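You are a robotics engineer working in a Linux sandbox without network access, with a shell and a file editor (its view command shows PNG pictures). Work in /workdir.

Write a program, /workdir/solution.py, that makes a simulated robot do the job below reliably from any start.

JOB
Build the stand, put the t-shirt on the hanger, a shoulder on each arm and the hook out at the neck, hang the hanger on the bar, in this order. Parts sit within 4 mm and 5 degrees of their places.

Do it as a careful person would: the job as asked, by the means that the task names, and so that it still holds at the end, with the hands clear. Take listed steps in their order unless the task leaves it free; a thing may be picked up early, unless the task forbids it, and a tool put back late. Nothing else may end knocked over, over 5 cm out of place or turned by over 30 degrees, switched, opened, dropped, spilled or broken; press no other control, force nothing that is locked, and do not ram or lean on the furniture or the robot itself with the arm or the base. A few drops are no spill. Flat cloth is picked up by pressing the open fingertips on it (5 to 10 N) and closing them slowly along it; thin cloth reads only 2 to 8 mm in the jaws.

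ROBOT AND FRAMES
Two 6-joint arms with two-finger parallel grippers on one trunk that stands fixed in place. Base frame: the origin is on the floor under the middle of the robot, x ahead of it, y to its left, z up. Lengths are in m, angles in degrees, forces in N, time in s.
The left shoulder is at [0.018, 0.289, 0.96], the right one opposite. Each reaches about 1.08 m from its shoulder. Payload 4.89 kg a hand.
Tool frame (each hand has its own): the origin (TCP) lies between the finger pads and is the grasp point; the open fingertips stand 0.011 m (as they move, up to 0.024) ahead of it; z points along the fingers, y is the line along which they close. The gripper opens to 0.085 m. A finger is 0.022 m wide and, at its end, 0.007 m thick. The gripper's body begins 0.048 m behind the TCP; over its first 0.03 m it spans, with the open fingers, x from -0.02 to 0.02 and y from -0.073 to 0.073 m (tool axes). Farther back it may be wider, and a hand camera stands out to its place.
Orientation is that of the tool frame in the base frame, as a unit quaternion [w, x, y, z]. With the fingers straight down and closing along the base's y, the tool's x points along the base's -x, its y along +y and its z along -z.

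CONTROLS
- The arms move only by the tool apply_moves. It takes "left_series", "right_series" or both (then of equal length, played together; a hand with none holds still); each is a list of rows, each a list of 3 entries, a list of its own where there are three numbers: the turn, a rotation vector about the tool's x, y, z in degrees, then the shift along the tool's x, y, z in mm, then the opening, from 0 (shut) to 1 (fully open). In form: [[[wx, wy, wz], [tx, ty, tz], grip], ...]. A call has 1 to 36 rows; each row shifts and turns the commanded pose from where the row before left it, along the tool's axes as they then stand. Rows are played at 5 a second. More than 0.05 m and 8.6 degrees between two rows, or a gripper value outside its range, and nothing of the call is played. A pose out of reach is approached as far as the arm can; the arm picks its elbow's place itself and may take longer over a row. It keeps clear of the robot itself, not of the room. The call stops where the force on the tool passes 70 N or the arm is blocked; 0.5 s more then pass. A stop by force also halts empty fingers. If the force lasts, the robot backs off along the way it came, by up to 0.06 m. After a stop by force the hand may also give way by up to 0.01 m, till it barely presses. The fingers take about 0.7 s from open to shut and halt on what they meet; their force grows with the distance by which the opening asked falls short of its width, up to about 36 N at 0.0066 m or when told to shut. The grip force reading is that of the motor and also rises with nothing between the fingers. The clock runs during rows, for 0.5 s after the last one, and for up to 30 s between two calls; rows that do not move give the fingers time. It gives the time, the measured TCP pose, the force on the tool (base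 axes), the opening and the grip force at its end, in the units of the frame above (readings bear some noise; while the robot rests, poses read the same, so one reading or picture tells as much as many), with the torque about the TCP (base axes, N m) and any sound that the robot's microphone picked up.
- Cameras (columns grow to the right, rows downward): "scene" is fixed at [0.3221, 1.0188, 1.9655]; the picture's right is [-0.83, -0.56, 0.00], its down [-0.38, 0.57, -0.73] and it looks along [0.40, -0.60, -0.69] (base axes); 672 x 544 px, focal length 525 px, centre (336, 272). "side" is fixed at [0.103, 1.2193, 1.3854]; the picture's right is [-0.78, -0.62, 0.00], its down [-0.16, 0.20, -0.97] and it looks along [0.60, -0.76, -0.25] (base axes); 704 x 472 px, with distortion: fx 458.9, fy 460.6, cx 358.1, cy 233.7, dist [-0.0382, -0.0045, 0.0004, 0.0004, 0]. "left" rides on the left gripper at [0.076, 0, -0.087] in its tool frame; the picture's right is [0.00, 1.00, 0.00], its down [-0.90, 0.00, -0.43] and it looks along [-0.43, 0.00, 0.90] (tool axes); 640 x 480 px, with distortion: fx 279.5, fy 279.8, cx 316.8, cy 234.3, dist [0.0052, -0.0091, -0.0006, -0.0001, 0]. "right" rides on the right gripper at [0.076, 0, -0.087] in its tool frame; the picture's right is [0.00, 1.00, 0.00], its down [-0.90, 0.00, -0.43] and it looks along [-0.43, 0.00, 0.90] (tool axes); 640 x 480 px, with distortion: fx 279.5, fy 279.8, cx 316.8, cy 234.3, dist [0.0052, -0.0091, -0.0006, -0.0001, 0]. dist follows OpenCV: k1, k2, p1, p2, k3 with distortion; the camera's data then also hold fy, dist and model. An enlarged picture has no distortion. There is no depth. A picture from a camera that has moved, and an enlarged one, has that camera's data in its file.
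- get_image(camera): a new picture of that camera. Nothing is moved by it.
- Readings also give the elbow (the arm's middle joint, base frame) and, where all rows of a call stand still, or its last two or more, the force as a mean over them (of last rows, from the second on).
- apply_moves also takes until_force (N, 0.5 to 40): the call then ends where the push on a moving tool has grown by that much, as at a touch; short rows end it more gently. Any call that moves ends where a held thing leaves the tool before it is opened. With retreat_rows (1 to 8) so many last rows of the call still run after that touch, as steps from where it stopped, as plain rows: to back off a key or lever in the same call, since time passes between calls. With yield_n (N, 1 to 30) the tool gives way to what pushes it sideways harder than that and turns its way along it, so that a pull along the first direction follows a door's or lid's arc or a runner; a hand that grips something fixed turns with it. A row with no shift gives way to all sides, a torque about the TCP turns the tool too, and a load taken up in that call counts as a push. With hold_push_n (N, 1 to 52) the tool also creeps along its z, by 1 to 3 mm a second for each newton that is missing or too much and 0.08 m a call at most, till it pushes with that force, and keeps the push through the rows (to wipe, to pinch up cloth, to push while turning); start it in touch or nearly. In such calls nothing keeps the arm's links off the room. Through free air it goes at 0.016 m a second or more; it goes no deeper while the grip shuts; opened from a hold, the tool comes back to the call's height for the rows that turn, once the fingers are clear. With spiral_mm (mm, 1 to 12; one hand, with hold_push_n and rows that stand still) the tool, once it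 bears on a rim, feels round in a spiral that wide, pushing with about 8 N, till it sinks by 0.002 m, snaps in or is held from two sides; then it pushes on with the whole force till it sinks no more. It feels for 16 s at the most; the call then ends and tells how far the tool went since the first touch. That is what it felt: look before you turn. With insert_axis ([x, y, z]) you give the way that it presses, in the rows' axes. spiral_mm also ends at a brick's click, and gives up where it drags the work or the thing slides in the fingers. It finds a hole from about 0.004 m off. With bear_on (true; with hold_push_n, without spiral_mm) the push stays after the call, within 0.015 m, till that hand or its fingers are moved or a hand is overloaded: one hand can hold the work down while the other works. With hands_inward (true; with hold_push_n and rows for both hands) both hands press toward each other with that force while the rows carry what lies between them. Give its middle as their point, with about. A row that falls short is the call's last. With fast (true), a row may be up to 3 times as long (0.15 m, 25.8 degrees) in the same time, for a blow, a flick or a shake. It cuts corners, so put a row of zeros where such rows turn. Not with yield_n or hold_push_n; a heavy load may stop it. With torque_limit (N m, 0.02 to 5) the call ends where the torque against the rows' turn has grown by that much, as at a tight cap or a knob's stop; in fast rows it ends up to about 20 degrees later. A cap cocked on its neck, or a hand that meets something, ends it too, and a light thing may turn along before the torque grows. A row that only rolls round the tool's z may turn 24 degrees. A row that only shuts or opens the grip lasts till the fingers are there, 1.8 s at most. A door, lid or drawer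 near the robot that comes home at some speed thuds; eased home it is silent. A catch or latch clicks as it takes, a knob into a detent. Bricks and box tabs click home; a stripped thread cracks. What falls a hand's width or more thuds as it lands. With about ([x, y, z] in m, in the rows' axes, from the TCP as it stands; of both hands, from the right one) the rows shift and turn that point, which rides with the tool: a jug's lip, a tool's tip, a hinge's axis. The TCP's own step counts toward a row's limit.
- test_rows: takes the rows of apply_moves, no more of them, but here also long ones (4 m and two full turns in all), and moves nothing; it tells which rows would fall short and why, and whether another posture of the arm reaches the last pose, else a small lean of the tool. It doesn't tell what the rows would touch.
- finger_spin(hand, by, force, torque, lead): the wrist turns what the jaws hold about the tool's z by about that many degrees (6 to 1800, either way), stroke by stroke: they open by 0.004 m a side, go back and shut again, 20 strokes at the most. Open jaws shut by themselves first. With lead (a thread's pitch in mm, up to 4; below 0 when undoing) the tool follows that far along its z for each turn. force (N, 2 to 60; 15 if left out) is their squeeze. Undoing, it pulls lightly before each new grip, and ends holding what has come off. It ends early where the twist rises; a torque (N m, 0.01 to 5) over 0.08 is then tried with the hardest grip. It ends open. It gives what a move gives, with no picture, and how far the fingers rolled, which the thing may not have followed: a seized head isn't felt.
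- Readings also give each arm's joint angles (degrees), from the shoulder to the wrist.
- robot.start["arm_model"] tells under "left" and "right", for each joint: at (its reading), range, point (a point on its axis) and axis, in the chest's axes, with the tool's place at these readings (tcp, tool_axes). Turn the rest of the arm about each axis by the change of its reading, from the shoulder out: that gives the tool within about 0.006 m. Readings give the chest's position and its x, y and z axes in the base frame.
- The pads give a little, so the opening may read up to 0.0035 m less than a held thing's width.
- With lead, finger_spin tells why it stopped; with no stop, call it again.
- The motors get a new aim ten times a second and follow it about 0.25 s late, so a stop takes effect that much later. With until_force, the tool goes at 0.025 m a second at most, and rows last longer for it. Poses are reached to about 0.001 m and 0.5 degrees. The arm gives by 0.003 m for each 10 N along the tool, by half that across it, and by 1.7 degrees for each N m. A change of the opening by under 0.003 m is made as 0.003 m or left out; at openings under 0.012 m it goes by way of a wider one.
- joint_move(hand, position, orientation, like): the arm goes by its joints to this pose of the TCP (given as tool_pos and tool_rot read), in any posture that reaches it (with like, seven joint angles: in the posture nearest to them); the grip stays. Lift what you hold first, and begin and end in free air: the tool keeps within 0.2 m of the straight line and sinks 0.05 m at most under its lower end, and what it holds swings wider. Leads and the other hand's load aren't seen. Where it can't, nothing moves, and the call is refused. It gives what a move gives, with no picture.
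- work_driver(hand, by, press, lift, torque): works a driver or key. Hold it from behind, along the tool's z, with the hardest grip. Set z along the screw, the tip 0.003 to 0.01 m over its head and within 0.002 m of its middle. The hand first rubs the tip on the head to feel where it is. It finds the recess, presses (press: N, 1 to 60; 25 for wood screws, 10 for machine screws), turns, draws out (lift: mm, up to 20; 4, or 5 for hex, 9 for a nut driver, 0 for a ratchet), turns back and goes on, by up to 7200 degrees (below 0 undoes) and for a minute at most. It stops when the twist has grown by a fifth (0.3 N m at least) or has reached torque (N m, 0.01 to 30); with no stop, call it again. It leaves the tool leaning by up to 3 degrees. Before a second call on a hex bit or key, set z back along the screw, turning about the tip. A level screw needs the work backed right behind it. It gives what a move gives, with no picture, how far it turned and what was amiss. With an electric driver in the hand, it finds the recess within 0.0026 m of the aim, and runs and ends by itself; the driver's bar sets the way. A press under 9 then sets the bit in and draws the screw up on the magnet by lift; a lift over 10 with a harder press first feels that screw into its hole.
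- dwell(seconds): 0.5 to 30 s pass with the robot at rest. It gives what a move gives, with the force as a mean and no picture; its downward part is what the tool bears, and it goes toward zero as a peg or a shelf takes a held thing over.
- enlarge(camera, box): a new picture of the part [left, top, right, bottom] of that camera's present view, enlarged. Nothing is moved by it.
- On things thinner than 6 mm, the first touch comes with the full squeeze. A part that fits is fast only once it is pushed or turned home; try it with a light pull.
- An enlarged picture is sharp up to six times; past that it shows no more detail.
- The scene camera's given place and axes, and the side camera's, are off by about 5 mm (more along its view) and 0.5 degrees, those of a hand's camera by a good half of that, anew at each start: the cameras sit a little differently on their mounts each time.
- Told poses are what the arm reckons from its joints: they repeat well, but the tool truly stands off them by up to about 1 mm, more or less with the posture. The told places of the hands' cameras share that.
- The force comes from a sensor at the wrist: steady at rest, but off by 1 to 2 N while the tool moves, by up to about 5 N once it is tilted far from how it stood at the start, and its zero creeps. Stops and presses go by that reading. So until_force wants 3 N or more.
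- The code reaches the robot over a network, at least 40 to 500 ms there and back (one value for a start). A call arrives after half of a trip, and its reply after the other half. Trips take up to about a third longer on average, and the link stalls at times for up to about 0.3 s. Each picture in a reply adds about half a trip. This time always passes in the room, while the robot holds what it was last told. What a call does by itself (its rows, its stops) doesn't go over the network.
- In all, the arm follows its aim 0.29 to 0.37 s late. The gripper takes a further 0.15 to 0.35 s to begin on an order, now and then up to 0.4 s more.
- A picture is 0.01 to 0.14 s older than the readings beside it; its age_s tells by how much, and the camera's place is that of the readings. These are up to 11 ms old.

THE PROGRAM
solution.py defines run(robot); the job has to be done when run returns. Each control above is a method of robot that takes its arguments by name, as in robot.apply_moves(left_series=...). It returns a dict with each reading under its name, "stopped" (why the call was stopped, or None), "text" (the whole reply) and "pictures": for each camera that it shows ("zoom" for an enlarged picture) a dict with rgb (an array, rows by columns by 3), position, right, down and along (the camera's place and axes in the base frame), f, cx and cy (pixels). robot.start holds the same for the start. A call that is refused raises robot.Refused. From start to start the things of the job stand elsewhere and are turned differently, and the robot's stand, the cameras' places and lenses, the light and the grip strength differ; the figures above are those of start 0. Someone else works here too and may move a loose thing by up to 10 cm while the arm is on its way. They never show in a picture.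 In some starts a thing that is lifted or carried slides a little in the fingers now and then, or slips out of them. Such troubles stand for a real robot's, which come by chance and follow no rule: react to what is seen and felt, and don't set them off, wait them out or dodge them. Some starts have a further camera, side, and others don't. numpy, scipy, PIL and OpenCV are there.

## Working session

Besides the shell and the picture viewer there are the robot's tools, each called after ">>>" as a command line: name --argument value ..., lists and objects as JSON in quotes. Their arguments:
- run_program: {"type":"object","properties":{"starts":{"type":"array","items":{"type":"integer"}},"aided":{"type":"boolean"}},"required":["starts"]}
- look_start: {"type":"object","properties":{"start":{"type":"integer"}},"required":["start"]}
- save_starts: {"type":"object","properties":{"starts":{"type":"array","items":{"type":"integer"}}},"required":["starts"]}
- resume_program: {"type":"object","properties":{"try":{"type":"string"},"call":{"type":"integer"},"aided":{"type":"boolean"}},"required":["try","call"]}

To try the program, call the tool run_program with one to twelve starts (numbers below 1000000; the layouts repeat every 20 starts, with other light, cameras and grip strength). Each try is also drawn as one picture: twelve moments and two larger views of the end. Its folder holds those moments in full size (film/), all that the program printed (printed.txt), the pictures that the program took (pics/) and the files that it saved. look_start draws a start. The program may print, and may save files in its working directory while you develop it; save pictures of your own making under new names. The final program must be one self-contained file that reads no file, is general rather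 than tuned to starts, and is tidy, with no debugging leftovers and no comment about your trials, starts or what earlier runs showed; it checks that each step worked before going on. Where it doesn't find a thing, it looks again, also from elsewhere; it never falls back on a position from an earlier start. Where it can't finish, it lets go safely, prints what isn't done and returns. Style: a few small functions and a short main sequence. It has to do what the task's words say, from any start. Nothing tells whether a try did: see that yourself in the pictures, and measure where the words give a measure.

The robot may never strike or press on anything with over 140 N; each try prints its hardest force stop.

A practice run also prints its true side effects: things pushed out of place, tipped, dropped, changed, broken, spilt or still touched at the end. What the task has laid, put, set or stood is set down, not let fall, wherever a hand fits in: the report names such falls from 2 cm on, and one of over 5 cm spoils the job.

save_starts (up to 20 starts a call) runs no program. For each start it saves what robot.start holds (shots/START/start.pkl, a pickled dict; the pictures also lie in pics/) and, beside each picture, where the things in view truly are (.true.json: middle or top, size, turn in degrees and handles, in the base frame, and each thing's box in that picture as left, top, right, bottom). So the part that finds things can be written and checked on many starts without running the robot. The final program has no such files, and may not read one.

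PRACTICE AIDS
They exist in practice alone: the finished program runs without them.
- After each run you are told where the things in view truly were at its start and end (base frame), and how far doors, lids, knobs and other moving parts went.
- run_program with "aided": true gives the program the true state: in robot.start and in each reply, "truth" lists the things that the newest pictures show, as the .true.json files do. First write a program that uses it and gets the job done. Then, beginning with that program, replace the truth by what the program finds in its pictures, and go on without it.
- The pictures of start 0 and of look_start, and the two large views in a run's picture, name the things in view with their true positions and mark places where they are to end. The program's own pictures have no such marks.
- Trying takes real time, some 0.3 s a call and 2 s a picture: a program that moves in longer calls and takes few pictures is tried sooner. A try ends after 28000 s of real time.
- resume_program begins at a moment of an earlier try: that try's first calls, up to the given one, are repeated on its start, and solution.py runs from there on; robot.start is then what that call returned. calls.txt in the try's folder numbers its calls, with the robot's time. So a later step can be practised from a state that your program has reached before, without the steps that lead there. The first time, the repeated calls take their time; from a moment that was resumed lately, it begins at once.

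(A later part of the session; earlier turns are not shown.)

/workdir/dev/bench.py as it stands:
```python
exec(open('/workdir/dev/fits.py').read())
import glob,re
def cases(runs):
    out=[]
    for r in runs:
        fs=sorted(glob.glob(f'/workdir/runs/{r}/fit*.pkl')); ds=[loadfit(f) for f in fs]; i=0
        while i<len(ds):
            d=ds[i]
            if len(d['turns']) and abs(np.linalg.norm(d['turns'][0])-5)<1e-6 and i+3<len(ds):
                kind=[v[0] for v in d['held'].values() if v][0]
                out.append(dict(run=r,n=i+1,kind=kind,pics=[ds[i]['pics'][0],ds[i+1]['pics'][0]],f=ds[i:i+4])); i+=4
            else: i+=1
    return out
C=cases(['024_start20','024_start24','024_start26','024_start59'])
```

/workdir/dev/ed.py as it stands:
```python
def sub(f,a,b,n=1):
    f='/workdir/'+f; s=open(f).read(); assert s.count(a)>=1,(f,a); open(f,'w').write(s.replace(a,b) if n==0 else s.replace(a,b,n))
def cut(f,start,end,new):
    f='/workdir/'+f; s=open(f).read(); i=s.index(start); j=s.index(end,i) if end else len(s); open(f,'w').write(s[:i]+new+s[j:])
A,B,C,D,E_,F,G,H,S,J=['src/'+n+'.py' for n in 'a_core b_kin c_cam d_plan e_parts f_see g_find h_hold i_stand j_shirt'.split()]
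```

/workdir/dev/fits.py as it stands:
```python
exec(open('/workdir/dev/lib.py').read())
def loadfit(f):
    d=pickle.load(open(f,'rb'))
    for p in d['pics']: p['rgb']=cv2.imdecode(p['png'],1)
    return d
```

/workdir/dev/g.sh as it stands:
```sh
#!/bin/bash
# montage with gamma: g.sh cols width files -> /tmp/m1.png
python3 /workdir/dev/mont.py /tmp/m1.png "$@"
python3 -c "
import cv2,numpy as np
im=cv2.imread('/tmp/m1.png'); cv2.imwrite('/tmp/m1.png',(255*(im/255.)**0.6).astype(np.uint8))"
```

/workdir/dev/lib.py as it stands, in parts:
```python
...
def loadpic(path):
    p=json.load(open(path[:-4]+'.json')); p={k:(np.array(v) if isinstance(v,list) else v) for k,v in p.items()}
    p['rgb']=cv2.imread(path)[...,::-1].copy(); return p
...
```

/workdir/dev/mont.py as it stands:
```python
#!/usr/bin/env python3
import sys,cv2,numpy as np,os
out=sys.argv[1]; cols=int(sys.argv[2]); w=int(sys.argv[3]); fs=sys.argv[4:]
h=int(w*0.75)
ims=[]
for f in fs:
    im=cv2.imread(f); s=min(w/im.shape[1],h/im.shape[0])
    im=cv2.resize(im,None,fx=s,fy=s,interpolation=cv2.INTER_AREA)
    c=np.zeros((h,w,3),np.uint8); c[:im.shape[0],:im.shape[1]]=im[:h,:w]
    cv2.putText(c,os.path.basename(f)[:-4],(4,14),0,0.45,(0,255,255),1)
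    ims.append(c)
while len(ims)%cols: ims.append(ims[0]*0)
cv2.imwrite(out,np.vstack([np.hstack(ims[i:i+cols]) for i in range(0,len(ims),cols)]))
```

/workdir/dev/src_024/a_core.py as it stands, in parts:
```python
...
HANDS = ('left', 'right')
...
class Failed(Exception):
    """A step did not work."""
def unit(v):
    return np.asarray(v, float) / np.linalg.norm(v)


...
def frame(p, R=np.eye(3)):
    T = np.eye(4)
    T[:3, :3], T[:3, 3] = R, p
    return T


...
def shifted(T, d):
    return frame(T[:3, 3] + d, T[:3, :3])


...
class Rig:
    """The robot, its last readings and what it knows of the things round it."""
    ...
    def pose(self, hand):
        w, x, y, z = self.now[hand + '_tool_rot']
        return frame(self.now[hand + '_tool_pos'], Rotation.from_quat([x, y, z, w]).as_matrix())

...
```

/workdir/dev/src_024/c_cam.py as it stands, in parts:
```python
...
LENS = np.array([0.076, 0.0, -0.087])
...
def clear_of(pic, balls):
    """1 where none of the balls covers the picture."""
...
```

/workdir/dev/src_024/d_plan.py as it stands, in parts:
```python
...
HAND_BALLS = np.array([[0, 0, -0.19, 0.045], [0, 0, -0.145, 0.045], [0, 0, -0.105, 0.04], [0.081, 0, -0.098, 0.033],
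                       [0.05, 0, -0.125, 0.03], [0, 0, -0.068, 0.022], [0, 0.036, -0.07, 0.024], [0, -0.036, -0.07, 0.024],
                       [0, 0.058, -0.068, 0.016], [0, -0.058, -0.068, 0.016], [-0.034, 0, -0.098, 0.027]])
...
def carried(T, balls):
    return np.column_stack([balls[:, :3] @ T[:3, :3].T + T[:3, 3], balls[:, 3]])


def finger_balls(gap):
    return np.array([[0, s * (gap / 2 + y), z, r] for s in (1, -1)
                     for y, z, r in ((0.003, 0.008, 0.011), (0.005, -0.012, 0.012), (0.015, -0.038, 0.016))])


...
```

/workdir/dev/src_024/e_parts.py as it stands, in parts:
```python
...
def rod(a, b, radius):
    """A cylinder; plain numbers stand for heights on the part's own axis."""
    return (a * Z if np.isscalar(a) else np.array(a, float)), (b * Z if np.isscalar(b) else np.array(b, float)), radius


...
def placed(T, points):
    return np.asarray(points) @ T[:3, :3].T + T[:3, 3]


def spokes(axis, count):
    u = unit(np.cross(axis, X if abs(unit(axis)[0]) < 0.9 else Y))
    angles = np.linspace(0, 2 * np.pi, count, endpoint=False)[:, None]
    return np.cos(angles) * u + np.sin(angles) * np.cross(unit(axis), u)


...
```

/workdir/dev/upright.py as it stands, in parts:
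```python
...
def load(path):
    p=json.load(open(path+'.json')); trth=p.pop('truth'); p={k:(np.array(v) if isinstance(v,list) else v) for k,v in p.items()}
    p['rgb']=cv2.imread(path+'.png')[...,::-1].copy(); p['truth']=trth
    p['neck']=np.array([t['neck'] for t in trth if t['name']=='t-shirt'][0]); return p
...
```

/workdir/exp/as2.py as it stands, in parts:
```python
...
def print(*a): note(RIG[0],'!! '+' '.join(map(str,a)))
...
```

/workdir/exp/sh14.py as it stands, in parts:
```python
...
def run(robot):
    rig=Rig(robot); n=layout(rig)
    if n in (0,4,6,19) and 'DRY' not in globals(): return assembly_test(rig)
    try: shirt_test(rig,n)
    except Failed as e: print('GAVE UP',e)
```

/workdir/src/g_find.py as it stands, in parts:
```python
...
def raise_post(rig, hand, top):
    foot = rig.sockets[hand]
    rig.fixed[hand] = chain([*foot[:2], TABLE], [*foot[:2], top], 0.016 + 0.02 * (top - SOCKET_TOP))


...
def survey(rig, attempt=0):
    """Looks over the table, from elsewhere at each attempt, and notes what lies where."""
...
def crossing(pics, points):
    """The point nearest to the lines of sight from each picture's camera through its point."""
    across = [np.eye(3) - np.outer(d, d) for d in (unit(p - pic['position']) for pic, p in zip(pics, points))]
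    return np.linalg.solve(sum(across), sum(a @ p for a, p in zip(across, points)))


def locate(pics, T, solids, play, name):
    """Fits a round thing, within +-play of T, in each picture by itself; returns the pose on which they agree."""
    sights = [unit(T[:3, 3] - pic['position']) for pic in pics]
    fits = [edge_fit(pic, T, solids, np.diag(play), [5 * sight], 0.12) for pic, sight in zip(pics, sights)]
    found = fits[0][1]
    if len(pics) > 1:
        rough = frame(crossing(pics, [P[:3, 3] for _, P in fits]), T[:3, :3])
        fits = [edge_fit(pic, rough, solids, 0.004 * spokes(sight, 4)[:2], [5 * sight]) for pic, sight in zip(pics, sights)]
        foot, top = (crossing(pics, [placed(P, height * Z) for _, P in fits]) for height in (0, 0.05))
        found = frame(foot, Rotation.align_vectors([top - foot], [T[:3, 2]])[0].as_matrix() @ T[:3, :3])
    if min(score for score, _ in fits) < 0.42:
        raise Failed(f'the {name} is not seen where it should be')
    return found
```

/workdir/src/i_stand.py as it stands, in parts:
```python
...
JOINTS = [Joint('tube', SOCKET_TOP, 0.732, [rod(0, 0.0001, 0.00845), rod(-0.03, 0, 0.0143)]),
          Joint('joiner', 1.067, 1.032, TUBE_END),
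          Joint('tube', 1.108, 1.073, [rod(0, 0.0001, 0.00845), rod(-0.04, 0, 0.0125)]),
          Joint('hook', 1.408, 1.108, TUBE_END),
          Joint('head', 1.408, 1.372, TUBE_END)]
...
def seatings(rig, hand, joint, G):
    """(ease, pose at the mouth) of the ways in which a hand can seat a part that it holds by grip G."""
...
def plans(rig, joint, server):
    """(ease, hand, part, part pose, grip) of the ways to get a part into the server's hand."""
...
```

View /tmp/m1.png

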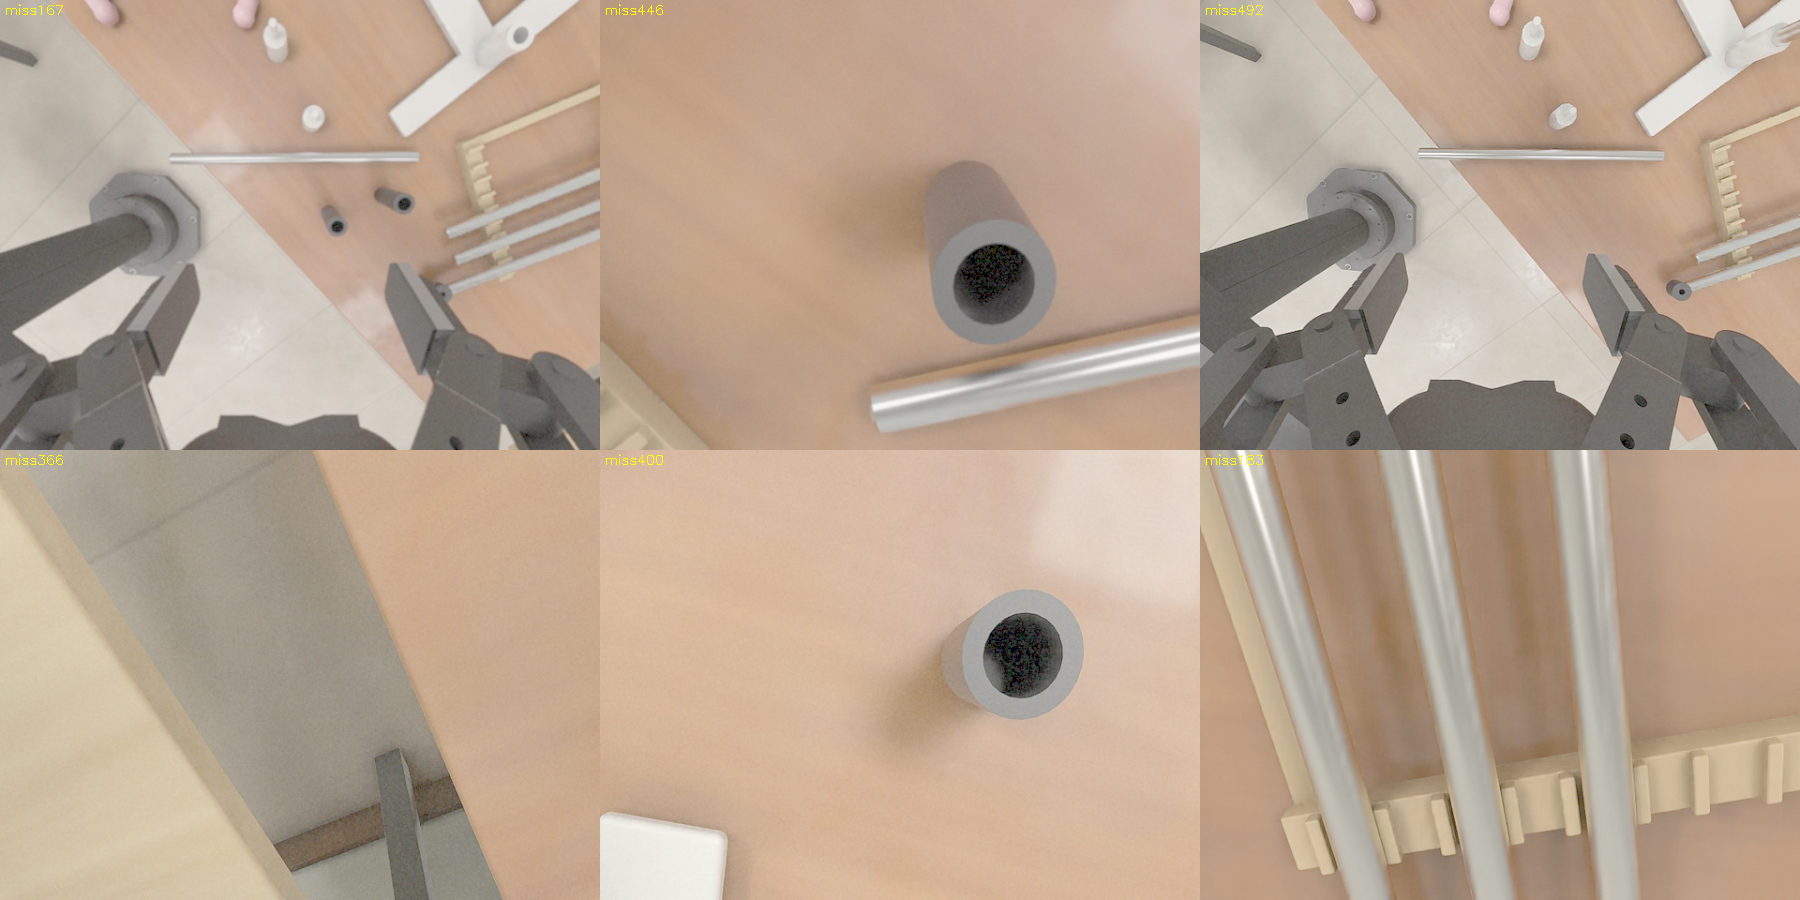

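```bash
cd /workdir && ls runs/024_start26/pics | grep png | tr '\n' ' ' | cut -c700-1000; bash dev/g.sh 3 600 runs/024_start24/pics/{220_zoom,233_zoom,267_left,288_zoom,296_left,306_zoom}.png && python3 - <<'E'
exec(open('/workdir/dev/fits.py').read())
for s in (4,6,0):
    t=json.load(open(glob.glob(f'shots/{s}/pics/*scene*.true.json')[0])); t=t if isinstance(t,list) else t.get('things',t)
    print(s,[(x['name'],x['centre'],x['yaw']) for x in t if x['name'] in('side hook','rail base')])
E
```

```text
m.png 279_zoom.png 288_scene.png 290_zoom.png 305_zoom.png 307_zoom.png 320_scene.png 322_zoom.png 329_left.png 331_left.png 334_right.png 337_right.png 340_left.png 342_left.png 345_right.png 347_right.png 350_left.png 352_left.png 356_right.png 358_right.png 361_left.png 363_left.png 366_right.png 
4 [('rail base', [0.903, 0.053, 0.751], -89.0), ('side hook', [0.766, 0.363, 0.731], -19.0), ('side hook', [0.702, 0.224, 0.731], -145.0)]
6 [('rail base', [0.947, -0.068, 0.751], -85.0), ('side hook', [0.676, 0.257, 0.731], -161.0), ('side hook', [0.73, 0.014, 0.731], -164.0)]
0 [('rail base', [0.857, 0.092, 0.751], -95.0), ('side hook', [0.751, 0.409, 0.731], 107.0), ('side hook', [0.598, 0.137, 0.731], -121.0)]
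```

View /tmp/m1.png

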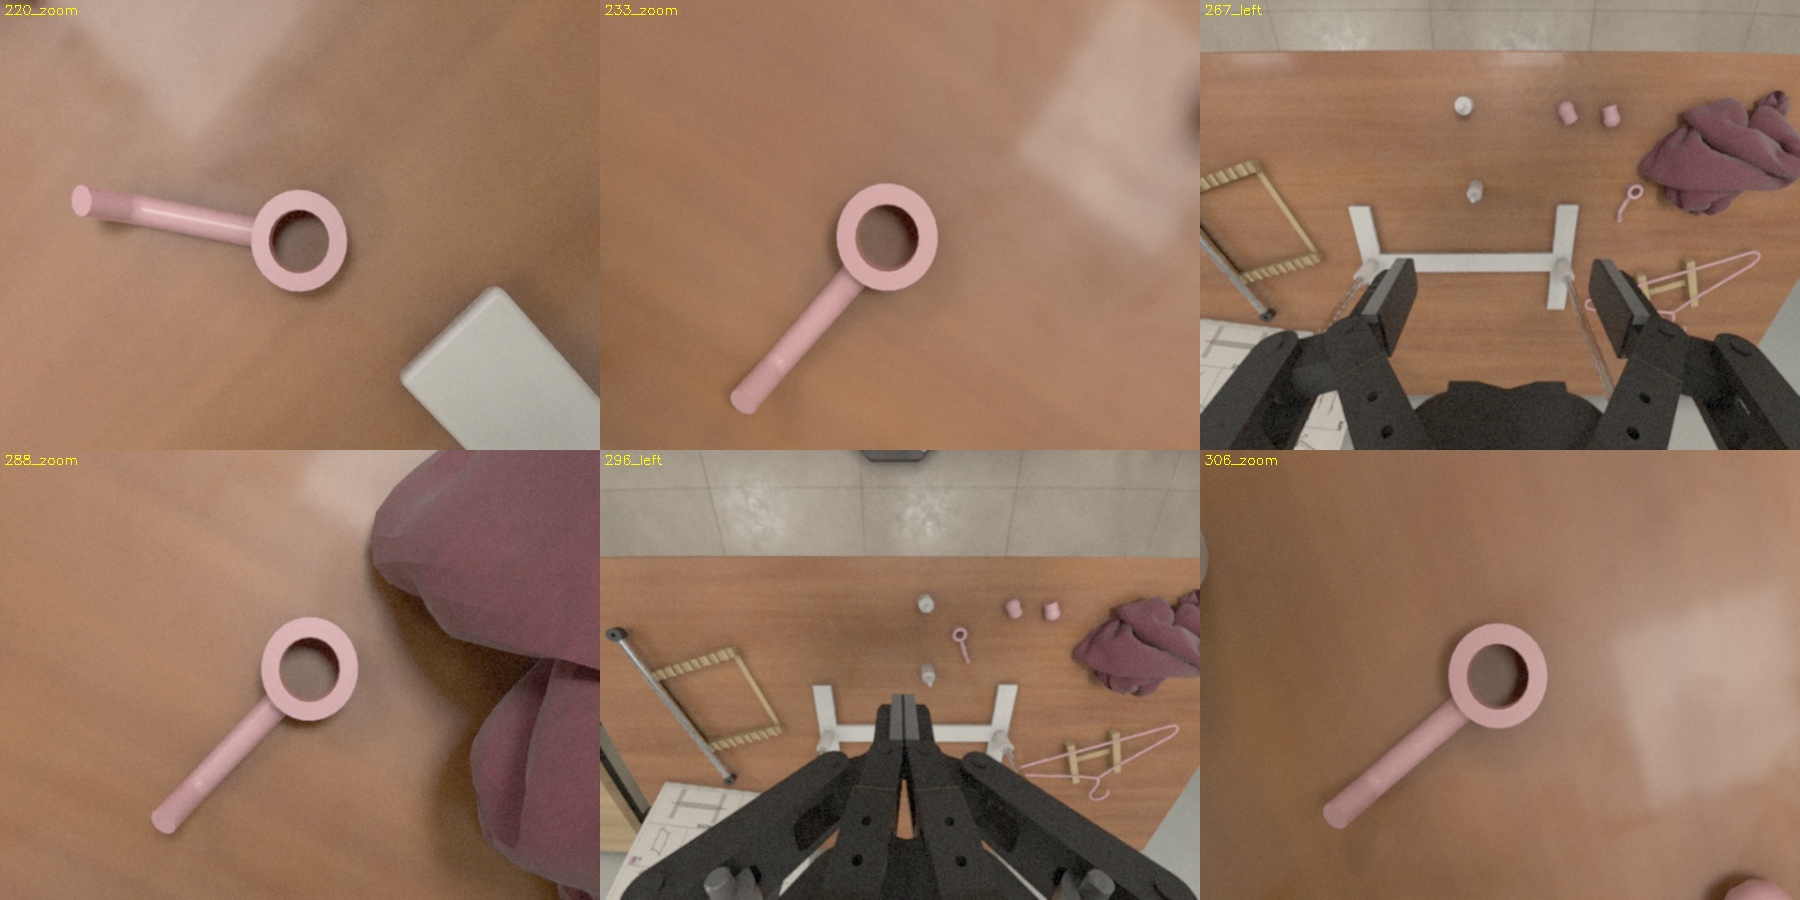

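```bash
cd /workdir && for s in 26 41 54; do echo == $s; grep -B3 -A1 "left the tool" runs/018_start$s/log.txt | cut -c11-200 | head -12; grep -c lifted runs/018_start$s/log.txt; done; echo; grep -B2 "left the tool" runs/022_start16/log.txt | cut -c1-200; grep -l "left the tool" runs/*/printed.txt; grep -h "pick.*hook" runs/02[123]*/log.txt | cut -c1-120
```

```text
== 26
tion: [-0.0001, -0.0001, 0.9599]
: [[1.0, 0.0, 0.0], [0.0, 1.0, 0.0], [0.0, 0.0, 1.0]]
d
 row 3 (right hand): the held thing left the tool; the commanded pose is now the measured one
t=374.3]    origin [ 1.0238 -0.2622  0.969 ] truth {'name': 'tube joiner', 'centre': [0.931, 0.134, 1.07], 'size': [0.025, 0.025, 0.076], 'yaw': 103.0, 'tilt': 0, 'foot_top_z': [1.032, 1.108
8
== 41
t=567.9] released {'name': 'post head', 'centre': [0.565, -0.014, 0.732], 'size': [0.025, 0.025, 0.072], 'yaw': -84.0, 'tilt': 88, 'foot_top_z': [0.715, 0.75]} base [{'name': 'rail base', 'c
t=572.0] post head right pick 10 0.3175281509237827
t=578.8] picked 5 None gap 0.0
t=580.2] lifted stopped in row 4 (left hand): the held thing left the tool; the commanded pose is now the measured one gap 0.0
t=580.2] handover ease 0.9508650477060041
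8
== 54
: [[1.0, 0.0, 0.0001], [0.0, 1.0, 0.0], [-0.0001, 0.0, 1.0]]
d
ess of base, trunk or arm so far: 42 N
 row 3 (left hand): the held thing left the tool; the commanded pose is now the measured one
t=311.9]    origin [0.9109 0.2866 1.0279] truth {'name': 'tube joiner', 'centre': [0.89, 0.358, 0.732], 'size': [0.025, 0.025, 0.076], 'yaw': -170.0, 'tilt': 90, 'foot_top_z': [0.715, 0.748]
8

[06:06:58 t=209.9] r 0.550 gaps 0.0019 0.0084 F [ -3.  -24.1  -9.7] [ 4.2 25.2 10.7] Tq [1.2, 0.55, -0.86] neck [0.558, -0.066, 1.231] own [[0.533, -0.081, 0.982], [0.596, 0.289, 1.351]] [(-165.0, 92)
[06:07:23 t=211.5] r 0.580 gaps 0.0016 0.0084 F [ -4.5 -33.6 -11.7] [ 5.6 35.2 12.7] Tq [1.26, 0.52, -1.15] neck [0.557, -0.062, 1.238] own [[0.534, -0.081, 0.988], [0.601, 0.312, 1.36]] [(-162.0, 92)
[06:07:56 t=213.1] !! stopped in row 2 (left hand): the held thing left the tool; the commanded pose is now the measured one
runs/011_start15/printed.txt
[05:52:40 t=477.5] pick left hook 0.88 err [-2, 0, 0] yaw -19.0 tilt 2 myyaw -20
[05:55:02 t=509.2] pick right hook 0.88 err [-1, 0, 0] yaw -2.0 tilt 2 myyaw -3
[05:56:30 t=593.5] pick left hook 0.87 err [1, 1, 0] yaw -145.0 tilt 2 myyaw -145
[05:58:34 t=797.7] pick right hook 0.94 err [0, 1, 0] yaw -164.0 tilt 2 myyaw -164
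[06:00:12 t=888.3] pick left hook 0.74 err [2, 1, 0] yaw -161.0 tilt 2 myyaw -161
```

```bash
cd /workdir && cat runs/024_start26/pics/329_left.json | head -c 600; echo; cat >> dev/lib.py <<'E'
def loadraw(path,gap=0.085):
    """a picture from a run's pics/ folder"""
    p=loadpic(path); y=p['right']; z=unit(0.903*p['along']-0.43*p['down']); R=np.column_stack([np.cross(y,z),y,z]); p['tool']=frame(p['position']-R@LENS,R)
    p['clear']=clear_of(p,carried(p['tool'],np.vstack([HAND_BALLS[[2,5,6,7]],finger_balls(gap)]))); return p
E
bash dev/g.sh 3 600 runs/024_start26/pics/{329_left,331_left,334_right,340_left,342_left,350_left}.png
```

```text
{"position": [0.5044, 0.0196, 1.2182], "right": [-0.0004, 1.0, -0.0007], "down": [0.9023, 0.0007, 0.4312], "along": [0.4312, -0.0005, -0.9023], "f": 279.5, "cx": 316.8, "cy": 234.3, "fy": 279.8, "dist": [0.0052, -0.0091, -0.0006, -0.0001, 0], "model": "radial", "age_s": 0.033}
```

View /tmp/m1.png

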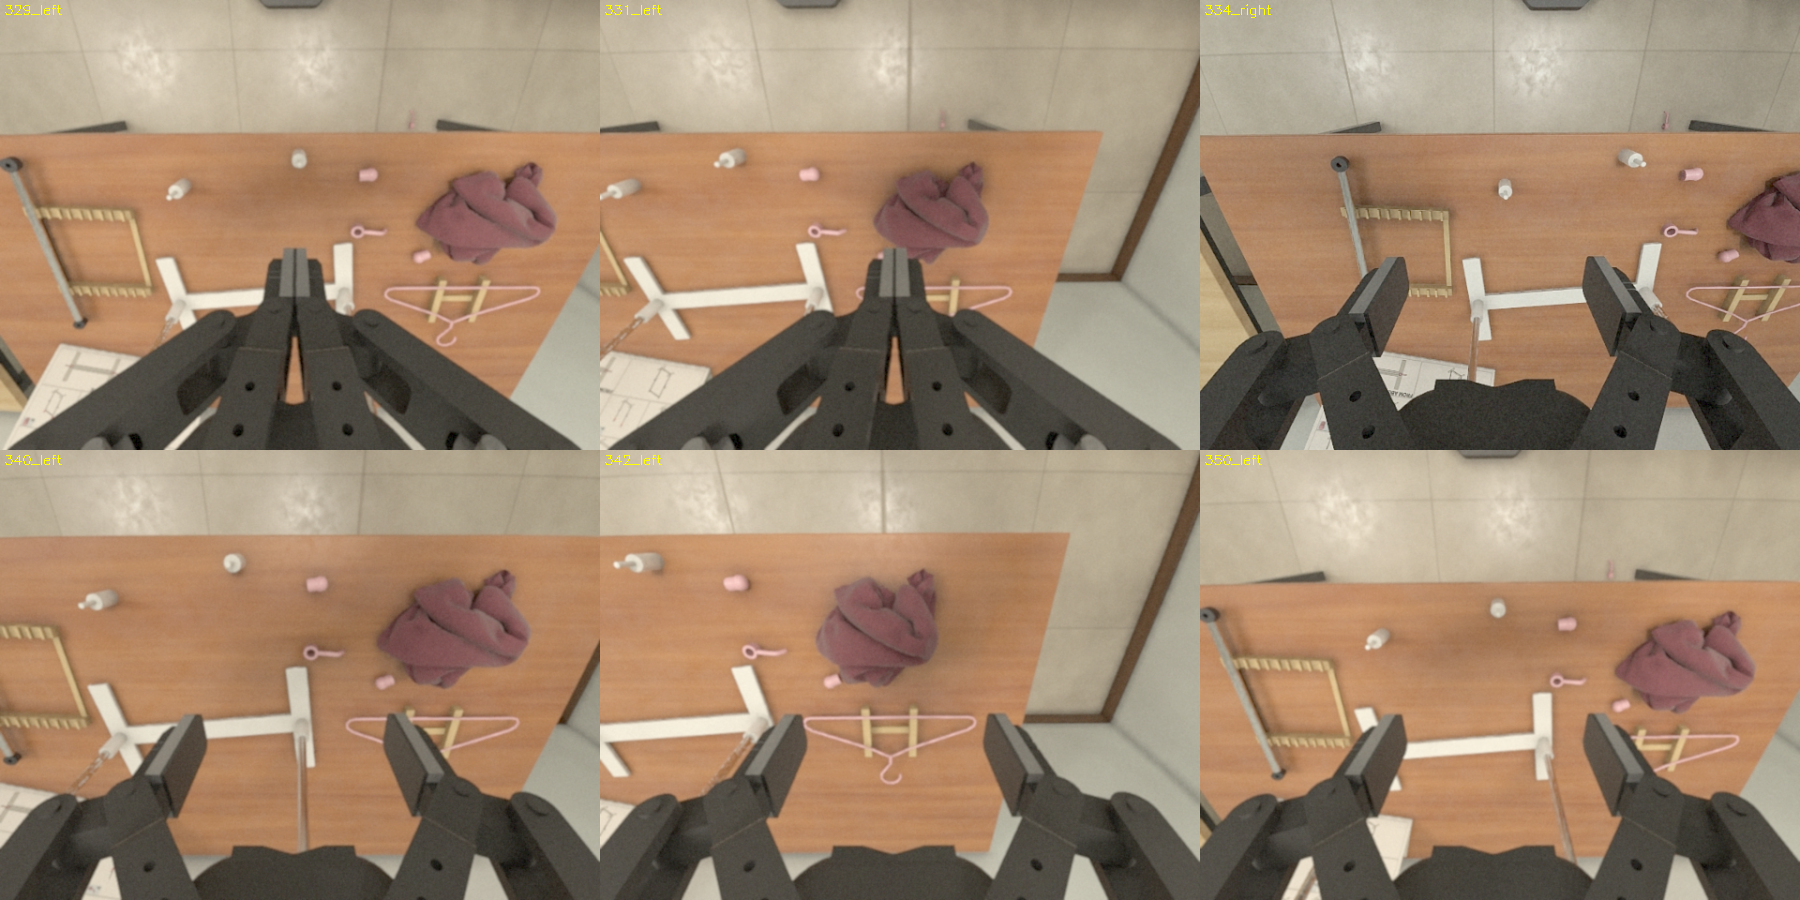

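```bash
cd /workdir && cat dev/fake.py dev/patch.py; ls runs/024_start59/pics | grep png | head -30 | tr '\n' ' '
```

```text
"""kinematic dry run of solution.py: python3 dev/fake.py START"""
import sys,pickle,json,glob,numpy as np,os,time
src=open('/workdir/solution.py').read(); G={}; exec(compile(src,'solution.py','exec'),G)
from scipy.spatial.transform import Rotation
os.makedirs('/tmp/fk',exist_ok=True); os.chdir('/tmp/fk')
if os.path.exists('log.txt'): os.remove('log.txt')
G['keep']=lambda *a: None
if os.path.exists('/workdir/dev/patch.py'): exec(open('/workdir/dev/patch.py').read(),G)
class Fake:
    class Refused(Exception): pass
    def __init__(s,n):
        s.n=n
        s.start=pickle.load(open(f'/workdir/shots/{n}/start.pkl','rb'))
        th={}
        for f in glob.glob(f'/workdir/shots/{n}/pics/*.true.json'):
            for x in json.load(open(f))['things']: th[(x['name'],tuple(x['centre']))]=x
        s.start['truth']=list(th.values()); s.now=dict(s.start); s.now['text']=''
        for t in s.start['truth']:
            if t['name']=='t-shirt': t['neck']=[0.627,0.178,1.085]
        s.T={h:G['Rig'](s).pose(h) for h in ('left','right')}; s.calls=0; s.width={'left':0.002,'right':0.002}
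    def apply_moves(s,**a):
        s.calls+=1
        for h in s.T:
            for w,t,g in a.get(h+'_series',[]):
                assert np.linalg.norm(w)<8.6*(3 if a.get('fast') else 1)+1e-6 and np.linalg.norm(t)<50*(3 if a.get('fast') else 1)+1e-6
                s.T[h]=s.T[h]@G['frame'](np.array(t)/1000,Rotation.from_rotvec(np.radians(w)).as_matrix())
                s.now[h+'_finger_gap']=max(s.width[h],g*0.085)
            if a.get(h+'_series') and a.get('insert_axis'): s.T[h]=s.T[h]@G['frame'](np.array(a['insert_axis'])*G.get('SINK',0.013))
            q=G['joints_for'](h,s.T[h])
            if G['slack'](q)<0: sys.stderr.write(f'{s.n} {h} t={s.now["clock"]} bad {q}\n')
            x,y,z,w=Rotation.from_matrix(s.T[h][:3,:3]).as_quat()
            s.now[h+'_tool_rot']=[w,x,y,z]; s.now[h+'_tool_pos']=list(s.T[h][:3,3])
            if q is not None: s.now[h+'_joint angles']=list(np.insert(q,2,0))
        s.now['clock']=round(s.now['clock']+0.7+0.2*max(len(a.get(h+'_series',[])) for h in s.T),1)
        return dict(s.now)
    def dwell(s,seconds): s.now['clock']+=seconds; return dict(s.now)
    def get_image(s,camera): return dict(s.now,pictures=s.start['pictures'])
    def enlarge(s,camera,box): return dict(s.now,pictures={'zoom':s.start['pictures'][camera]})
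np.set_printoptions(precision=3,suppress=True,linewidth=200)
for n in sys.argv[1:]:
    import io,contextlib,traceback
    buf=io.StringIO(); r=Fake(int(n)); t0=time.time()
    try:
        with contextlib.redirect_stdout(buf): G['run'](r)
        print(n,'ok',r.now['clock'],'calls',r.calls,'cpu',round(time.time()-t0),buf.getvalue()[-600:])
    except Exception as e:
        print(n,buf.getvalue()[-600:]); tb=traceback.extract_tb(e.__traceback__); print(" > ".join(f"{f.name}:{f.lineno}" for f in tb[1:]), repr(e)[:200])
NAMES={'joiner':'tube joiner','hook':'side hook','head':'post head','knob':'end knob','tube':'steel tube','bar':'top bar','eye':'top bar','hanger':'hanger'}
def true_parts(th):
    out=[]
    for kind,name in list(NAMES.items())[:6]:
        for t in th:
            if t['name']!=name: continue
            c=np.array(t['centre']); y=t['yaw']
            if kind=='tube': T=frame(c,turn(Z,wrap(y+90,180)))@frame(-0.1675*X,turn(Y,90))
            elif kind=='bar': T=frame(c-0.008*Z,turn(Z,y))
            elif kind=='hook': T=frame([*(c-0.025*heading(y))[:2],TABLE],turn(Z,y))@RESTS[kind][0]
            elif kind=='knob': T=frame([*(c+0.016*heading(y))[:2],TABLE],turn(Z,y+180))@RESTS[kind][0]
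            else: T=frame([*c[:2],TABLE])
            out.append(Part(kind,T))
    return out
class _V:
    def __init__(s,*a): s.share={'cloth':np.zeros((9,9))}
    def figure(s,*a): return 0,0
    def peak(s,*a):
        b=[t for t in TH if t['name']=='rail base'][0]; return 1,frame([*b['centre'][:2],0.732],turn(Z,b['yaw']+180))
    def point(s,p): c=[t for t in TH if t['name']=='t-shirt'][0]['centre']; return np.array([[c[0]+a,c[1]+b,0.732] for a in (-.05,0,.05) for b in (-.06,0,.06)])
TopView=_V
_survey=survey; _inspect=inspect
def survey(rig,attempt=0):
    global TH,small_parts,rods
    TH=rig.robot.start['truth']; parts=rig.loose or true_parts(TH)
    small_parts=lambda v:[p for p in rig.loose or parts if p.kind not in LONG]; rods=lambda v:[p for p in rig.loose or parts if p.kind in LONG]
    _survey(rig,attempt)
def edge_fit(pics,T,*a,**k): return 1,T
class _F: cost=0
def _ls(f,x,**a): r=_F(); r.x=x; return r
class optimize: least_squares=staticmethod(_ls)
def clear_of(*a): return None
_co=close_on
def close_on(rig,hand,kind,T):
    rig.robot.width[hand]=0.0075 if kind=='hook' and abs(rig.pose(hand)[2,2])<0.5 else WIDTH[kind]
    _co(rig,hand,kind,T)
    G=np.linalg.inv(rig.held[hand].pose); print(f'{kind[:2]}{hand[0].upper()}{G[2,3]*1000:.0f}/{np.degrees(np.arccos(np.clip(-G[2,2],-1,1))):.0f}'+('r' if G[2,0]>0.5 else ''),end=' ')
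_sd=set_down
def set_down(rig,hand): print('RELAY',end=' '); _sd(rig,hand)
def press_on(*a): return True
DRY=1
def slide_home(rig,hand,place,way): place(way); let_go(rig,hand)
_tv=two_views
def two_views(rig,hand,point):
    r=_tv(rig,hand,point); print('v'+'/'.join(f"{yaw_of(point-p['position']):.0f}^{np.degrees(np.arcsin(unit(p['position']-point)[2])):.0f}" for p in r),end=' '); return r
def zoom_on(rig,camera,point,size): return camera in HANDS and camera_at(rig,camera,rig.pose(camera))


def note_hanger(rig,view): pass
if 'tell' in globals():
    import builtins; print=builtins.print
    def tell(rig,m): pass
    def note(rig,m):
        if '!!' in m or 'travel' in m: print(m)
    def keep(*a): pass
    _play=Rig.play
    def _pl(s,paths,*a,**k):
        if 'bar' in s.fixed:
          worst=(1,)
          for i in range(len(next(iter(paths.values())))):
            q={h:joints_for(h,paths[h][i]) if h in paths else s.joints(h) for h in HANDS}
            for h in paths:
                if slack(q[h])<0: print('SLACK',h,s.now['clock'],i,q[h]); return _play(s,paths,*a,**k)
                r=Room(s,h,load=NOTHING,beside=arm_balls(OTHER[h],q[OTHER[h]],s.gap(OTHER[h]),NOTHING),without=['shirt']+s.loose); c=r.clearances(q[h]).min(1)[1:]
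                c[0]=min(c[0],distances(arm_balls(h,q[h],s.gap(h),load_of(s,h)),r.things).min())
                worst=min(worst,(round(c.min(),3),h,int(c.argmin()),i))
          if worst[0]<0.02: print('CLOSE',s.now['clock'],worst,end=' ')
        return _play(s,paths,*a,**k)
    Rig.play=_pl
    Rig.force=lambda s,h: np.array([0,max(0,np.linalg.norm(s.pose('left')[:3,3]-s.pose('right')[:3,3])-0.2)*1000,0])
000_left.png 000_right.png 000_scene.png 000_side.png 002_zoom.png 004_zoom.png 008_left.png 011_left.png 015_right.png 017_right.png 022_zoom.png 042_zoom.png 044_zoom.png 056_scene.png 060_zoom.png 071_zoom.png 073_zoom.png 078_left.png 080_left.png 084_right.png 086_right.png 096_zoom.png 097_zoom.png 100_left.png 103_left.png 106_right.png 108_right.png 112_zoom.png 122_zoom.png 124_zoom.png 
```

```bash
cd /workdir && cat > dev/replay.py <<'E'
exec(open('/workdir/dev/fits.py').read())
class R0:
    def __init__(s,n): s.start=pickle.load(open(f'/workdir/shots/{n%20}/start.pkl','rb'))
def rig_after(run,*sets):
    global overview
    rig=Rig(R0(int(run.split('start')[1])))
    for nums in sets:
        pics=[loadraw(glob.glob(f'/workdir/runs/{run}/pics/{n:03d}_*.png')[0]) for n in nums]
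        overview=lambda rig,shift: pics
        survey(rig)
        print(nums,{h:v.round(3) for h,v in rig.sockets.items()},'sheet',rig.fixed['sheet'][0,0].round(2),' '.join(f"{p.kind}({p.middle[0]:.2f},{p.middle[1]:.2f} z{p.pose[2,2]:.1f} {p.score:.2f})" for p in rig.loose))
    return rig
E
cat > /tmp/r1.py <<'E'
exec(open('/workdir/dev/replay.py').read())
rig=rig_after('024_start59',(8,11,15,17),(78,80,84,86))
d=loadfit('runs/024_start59/fit009.pkl'); G=np.linalg.inv(d['held']['right'][1]); print([e for e,P in seatings(rig,'right',JOINTS[0],G)])
rig=rig_after('024_start24',(267,269,272,274),(278,280,283,285))
rig=rig_after('024_start26',(340,342,345,347),(350,352,356,358))
for h in HANDS: raise_post(rig,h,1.408)
print([(round(e,2),h) for e,h,*_ in plans(rig,JOINTS[3],'right')])
E
python3 /tmp/r1.py
```

```text
(8, 11, 15, 17) {'left': array([0.942, 0.14 , 0.782]), 'right': array([ 0.928, -0.26 ,  0.782])} sheet 1.2 knob(0.61,0.09 z0.1 0.96) knob(0.74,-0.03 z0.1 0.95) tube(0.93,-0.47 z0.0 0.94) tube(0.94,-0.43 z0.0 0.92) tube(0.95,-0.39 z0.0 0.92) tube(0.92,-0.51 z0.0 0.92) head(0.72,-0.18 z1.0 0.88) hook(0.75,0.10 z1.0 0.86) head(0.74,-0.08 z1.0 0.86) hook(0.76,0.17 z1.0 0.85) joiner(0.73,-0.33 z1.0 0.84) bar(0.91,-0.55 z1.0 0.82) joiner(0.66,-0.30 z1.0 0.76) head(0.79,-0.49 z0.0 0.68) hanger(0.89,0.27 z0.0 0.69)
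(78, 80, 84, 86) {'left': array([0.942, 0.14 , 0.782]), 'right': array([ 0.928, -0.26 ,  0.782])} sheet 1.14 knob(0.75,-0.03 z0.1 0.96) knob(0.61,0.09 z0.1 0.95) head(0.74,-0.09 z1.0 0.87) hook(0.75,0.10 z1.0 0.85) joiner(0.67,-0.31 z0.0 0.83) joiner(0.85,-0.14 z1.0 0.82) head(0.72,-0.17 z1.0 0.81) hook(0.76,0.17 z1.0 0.80) joiner(0.75,-0.34 z0.0 0.79) joiner(0.69,-0.46 z1.0 0.77) joiner(0.73,-0.32 z1.0 0.77) joiner(0.66,-0.29 z1.0 0.74) hanger(0.89,0.28 z0.0 0.82)
[]
(267, 269, 272, 274) {'left': array([0.902, 0.257, 0.782]), 'right': array([ 0.902, -0.143,  0.782])} sheet 1.12 knob(0.61,0.31 z0.1 0.96) head(0.60,0.07 z1.0 0.93) knob(0.62,0.24 z0.1 0.92) bar(0.85,-0.47 z1.0 0.84) head(0.74,0.08 z1.0 0.84) hook(0.74,0.38 z-1.0 0.84) hanger(0.97,0.38 z0.0 0.57)
(278, 280, 283, 285) {'left': array([0.902, 0.257, 0.782]), 'right': array([ 0.902, -0.143,  0.782])} sheet 1.14 knob(0.62,0.24 z0.1 0.95) knob(0.61,0.31 z0.1 0.92) bar(0.86,-0.47 z1.0 0.84) head(0.60,0.07 z1.0 0.82) hook(0.74,0.38 z1.0 0.81) head(0.74,0.08 z1.0 0.80) hanger(0.97,0.38 z0.0 0.58)
(340, 342, 345, 347) {'left': array([0.92 , 0.133, 0.782]), 'right': array([ 0.962, -0.265,  0.782])} sheet 1.18 bar(0.82,-0.51 z1.0 0.94) knob(0.64,0.15 z0.1 0.92) head(0.61,0.02 z1.0 0.85) knob(0.83,0.30 z0.1 0.84) hook(0.77,0.15 z-1.0 0.81) head(0.67,-0.20 z1.0 0.78) hanger(0.90,0.29 z0.0 0.76)
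(350, 352, 356, 358) {'left': array([0.92 , 0.133, 0.782]), 'right': array([ 0.962, -0.265,  0.782])} sheet 1.18 knob(0.64,0.15 z0.1 0.93) bar(0.81,-0.51 z1.0 0.85) knob(0.83,0.30 z0.1 0.85) head(0.61,0.02 z1.0 0.84) hook(0.77,0.15 z-1.0 0.82) head(0.67,-0.20 z1.0 0.80) joiner(0.64,-0.80 z1.0 0.67) hanger(0.90,0.29 z0.0 0.74)
[]
```

```bash
cd /workdir && cat > /tmp/e.py <<'E'
exec(open('/workdir/dev/ed.py').read())
cut(G,'def locate',None,'''def locate(pics, T, solids, play, name):
    """Fits a round thing, within +-play of T, in each picture by itself; returns the pose on which they agree."""
    sights = [unit(T[:3, 3] - pic['position']) for pic in pics]
    rough = [edge_fit(pic, T, solids, np.diag(play), [5 * sight], 0.12)[1] for pic, sight in zip(pics, sights)]
    if len(pics) == 1:
        score, found = edge_fit(pics[0], rough[0], solids, [*0.002 * spokes(sights[0], 4)[:2], 0.006 * sights[0]], [2 * sights[0]])
    else:
        T = frame(crossing(pics, [P[:3, 3] for P in rough]), T[:3, :3])
        scores, fine = zip(*(edge_fit(pic, T, solids, 0.004 * spokes(sight, 4)[:2], [5 * sight]) for pic, sight in zip(pics, sights)))
        foot, top = (crossing(pics, [placed(P, height * Z) for P in fine]) for height in (0, 0.05))
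        score, found = min(scores), frame(foot, Rotation.align_vectors([top - foot], [T[:3, 2]])[0].as_matrix() @ T[:3, :3])
    if score < 0.42:
        raise Failed(f'the {name} is not seen where it should be')
    return found
''')
E
python3 /tmp/e.py
cat > /tmp/b5.py <<'E'
exec(open('/workdir/dev/bench.py').read())
_ef=edge_fit; SC=[]
def edge_fit(*a,**k):
    r=_ef(*a,**k); SC.append(r[0]); return r
rng=np.random.default_rng(0)
for h,r in product((0.013,0.014,0.015,0.016),(0.013,0.0135,0.014)):
    S=[]
    for kind in ('hook','bar'):
      s=[]
      for c in C:
        if c['kind']==kind and (kind=='hook' or c['n'] in (51,59)):
            f=c['f'][2]; locate(c['pics'],f['T'],[rod(h,0,r),rod(0,h,r)],[.005]*3,''); s+=SC[-2:]
      S.append(np.mean(s).round(3))
    print(h,r,S)
shape=[rod(-0.029, 0, 0.004), rod(-0.05, -0.029, 0.0125)]
for c in C:
    if c['kind']=='bar' and c['n'] in (47,57,63,55,65):
        f=c['f'][0]; two=locate(c['pics'],f['T'],f['solids'],np.diag(f['shifts']),'')[:3,3]
        print(c['n'],[((locate(c['pics'][:1],shifted(f['T'],d),shape,np.diag(f['shifts']),'')[:3,3]-two)*1000).round(1) for d in (0*X,0.01*X,-0.01*X,0.01*Y)],round(SC[-1],2))
for r in ('20','24','26','59'):
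    for f in sorted(glob.glob(f'runs/024_start{r}/fit*.pkl')):
        d=loadfit(f)
        if len(d['shifts'])==2 or len(d['solids'])>8 or len(d['turns']) and np.linalg.norm(d['turns'][0])>10:
            s,R=_ef(d['pics'][0],d['T'],d['solids'],d['shifts'],d['turns'],0 if len(d['solids'])>8 else 0.01); print(r,f[-7:-4],len(d['solids']),f"{d['score']:.2f}->{s:.2f}",((R-d['R'])[:3,3]*1000).round(1),end='; ')
    print()
E
python3 /tmp/b5.py
```

```text
0.013 0.013 [np.float64(0.659), np.float64(0.695)]
0.013 0.0135 [np.float64(0.691), np.float64(0.719)]
0.013 0.014 [np.float64(0.649), np.float64(0.697)]
0.014 0.013 [np.float64(0.777), np.float64(0.708)]
0.014 0.0135 [np.float64(0.785), np.float64(0.75)]
0.014 0.014 [np.float64(0.716), np.float64(0.744)]
0.015 0.013 [np.float64(0.728), np.float64(0.856)]
0.015 0.0135 [np.float64(0.729), np.float64(0.876)]Traceback (most recent call last):
  File "/tmp/b5.py", line 12, in <module>
    f=c['f'][2]; locate(c['pics'],f['T'],[rod(h,0,r),rod(0,h,r)],[.005]*3,''); s+=SC[-2:]
                 ~~~~~~^^^^^^^^^^^^^^^^^^^^^^^^^^^^^^^^^^^^^^^^^^^^^^^^^^^^^^
  File "/workdir/src/g_find.py", line 147, in locate
    raise Failed(f'the {name} is not seen where it should be')
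Failed: the  is not seen where it should be
```

```bash
cd /workdir && sed -i 's/product((0.013,0.014,0.015,0.016),(0.013,0.0135,0.014))/product((0.016,),(0.013,0.0135))/' /tmp/b5.py && python3 /tmp/b5.py
```

```text
0.016 0.013 [np.float64(0.606), np.float64(0.891)]
0.016 0.0135 [np.float64(0.618), np.float64(0.898)]
47 [array([-1.2,  0.4,  1.2]), array([-0.5,  0.3,  0.6]), array([-0.3,  0.2,  0.4]), array([-0.4,  0.2,  0.6])] 0.59
57 [array([-0.6,  0.7,  0.1]), array([-0.2,  0.2, -0.1]), array([-0.2,  0.3, -0.1]), array([-0.5,  0.6,  0.1])] 0.67
63 [array([ 0. ,  0.1, -0.2]), array([-0.2,  0.2, -0. ]), array([-0. ,  0.1, -0.2]), array([ 0. ,  0.1, -0.2])] 0.62
55 [array([ 1.5, -0.5, -1.3]), array([ 1.4, -0.4, -1.3]), array([ 1.4, -0.4, -1.2]), array([ 1.5, -0.5, -1.3])] 0.67
65 [array([-1. ,  0.4,  0.2]), array([-1.2,  0.4,  0.2]), array([-1. ,  0.3,  0.1]), array([-0.9,  0.4,  0.1])] 0.6
20 001 10 0.71->0.74 [-0.5 -0.1  0.4]; 20 002 10 0.72->0.79 [-0.1 -0.1 -0. ]; 20 011 1 0.70->0.88 [-0.  0.  0.]; 20 016 1 0.71->0.89 [0.  0.1 0. ]; 20 045 2 0.82->0.77 [ 0.8 -0.6 -0. ]; 20 046 2 0.84->0.88 [ 0.3 -0.2  0. ]; 20 055 2 0.55->0.61 [-2.2  1.7 -0.2]; 20 056 2 0.55->0.61 [-1.   0.3  0.1]; 20 061 2 0.49->0.56 [-0.4  0.1  0.3]; 20 062 2 0.50->0.56 [-3.6  1.5  0. ]; 20 067 2 0.50->0.55 [-1.4  0.1  0.3]; 20 068 2 0.50->0.59 [ 6.1 -2.5  0.1]; 
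24 001 10 0.74->0.77 [-0.1 -0.2  1.5]; 24 002 10 0.73->0.78 [ 0.1 -0.2 -0.3]; 24 011 1 0.72->0.89 [ 0. -0.  0.]; 24 016 1 0.70->0.87 [0. 0. 0.]; 24 053 2 0.81->0.79 [-0.2  0.1 -0.3]; 24 054 2 0.83->0.88 [-0.1  0.1 -0. ]; 24 063 2 0.44->0.44 [ 10.  -21.    1.4]; 24 064 2 0.54->0.51 [ 1.1 -0.5  0.1]; 
26 001 10 0.75->0.77 [-0.1  0.   0.2]; 26 002 10 0.74->0.79 [-0.2 -0.1 -0. ]; 26 019 1 0.72->0.88 [ 0.1 -0.1  0. ]; 26 024 1 0.65->0.79 [ 0.  -0.2  0. ]; 26 025 1 0.73->0.89 [0.  0.1 0. ]; 
59 001 10 0.73->0.77 [-0.2  0.  -0.1]; 59 002 10 0.69->0.75 [-0.1  0.   0.3]; 59 019 1 0.75->0.89 [ 0.1 -0.2  0. ]; 59 020 1 0.27->0.25 [ 1.1 -0.4  0. ]; 59 025 1 0.46->0.63 [-0.1  0.6  0. ]; 59 026 1 0.70->0.88 [ 0.1 -0.1  0. ]; 59 027 1 0.68->0.87 [0.1 0.  0. ]; 
```

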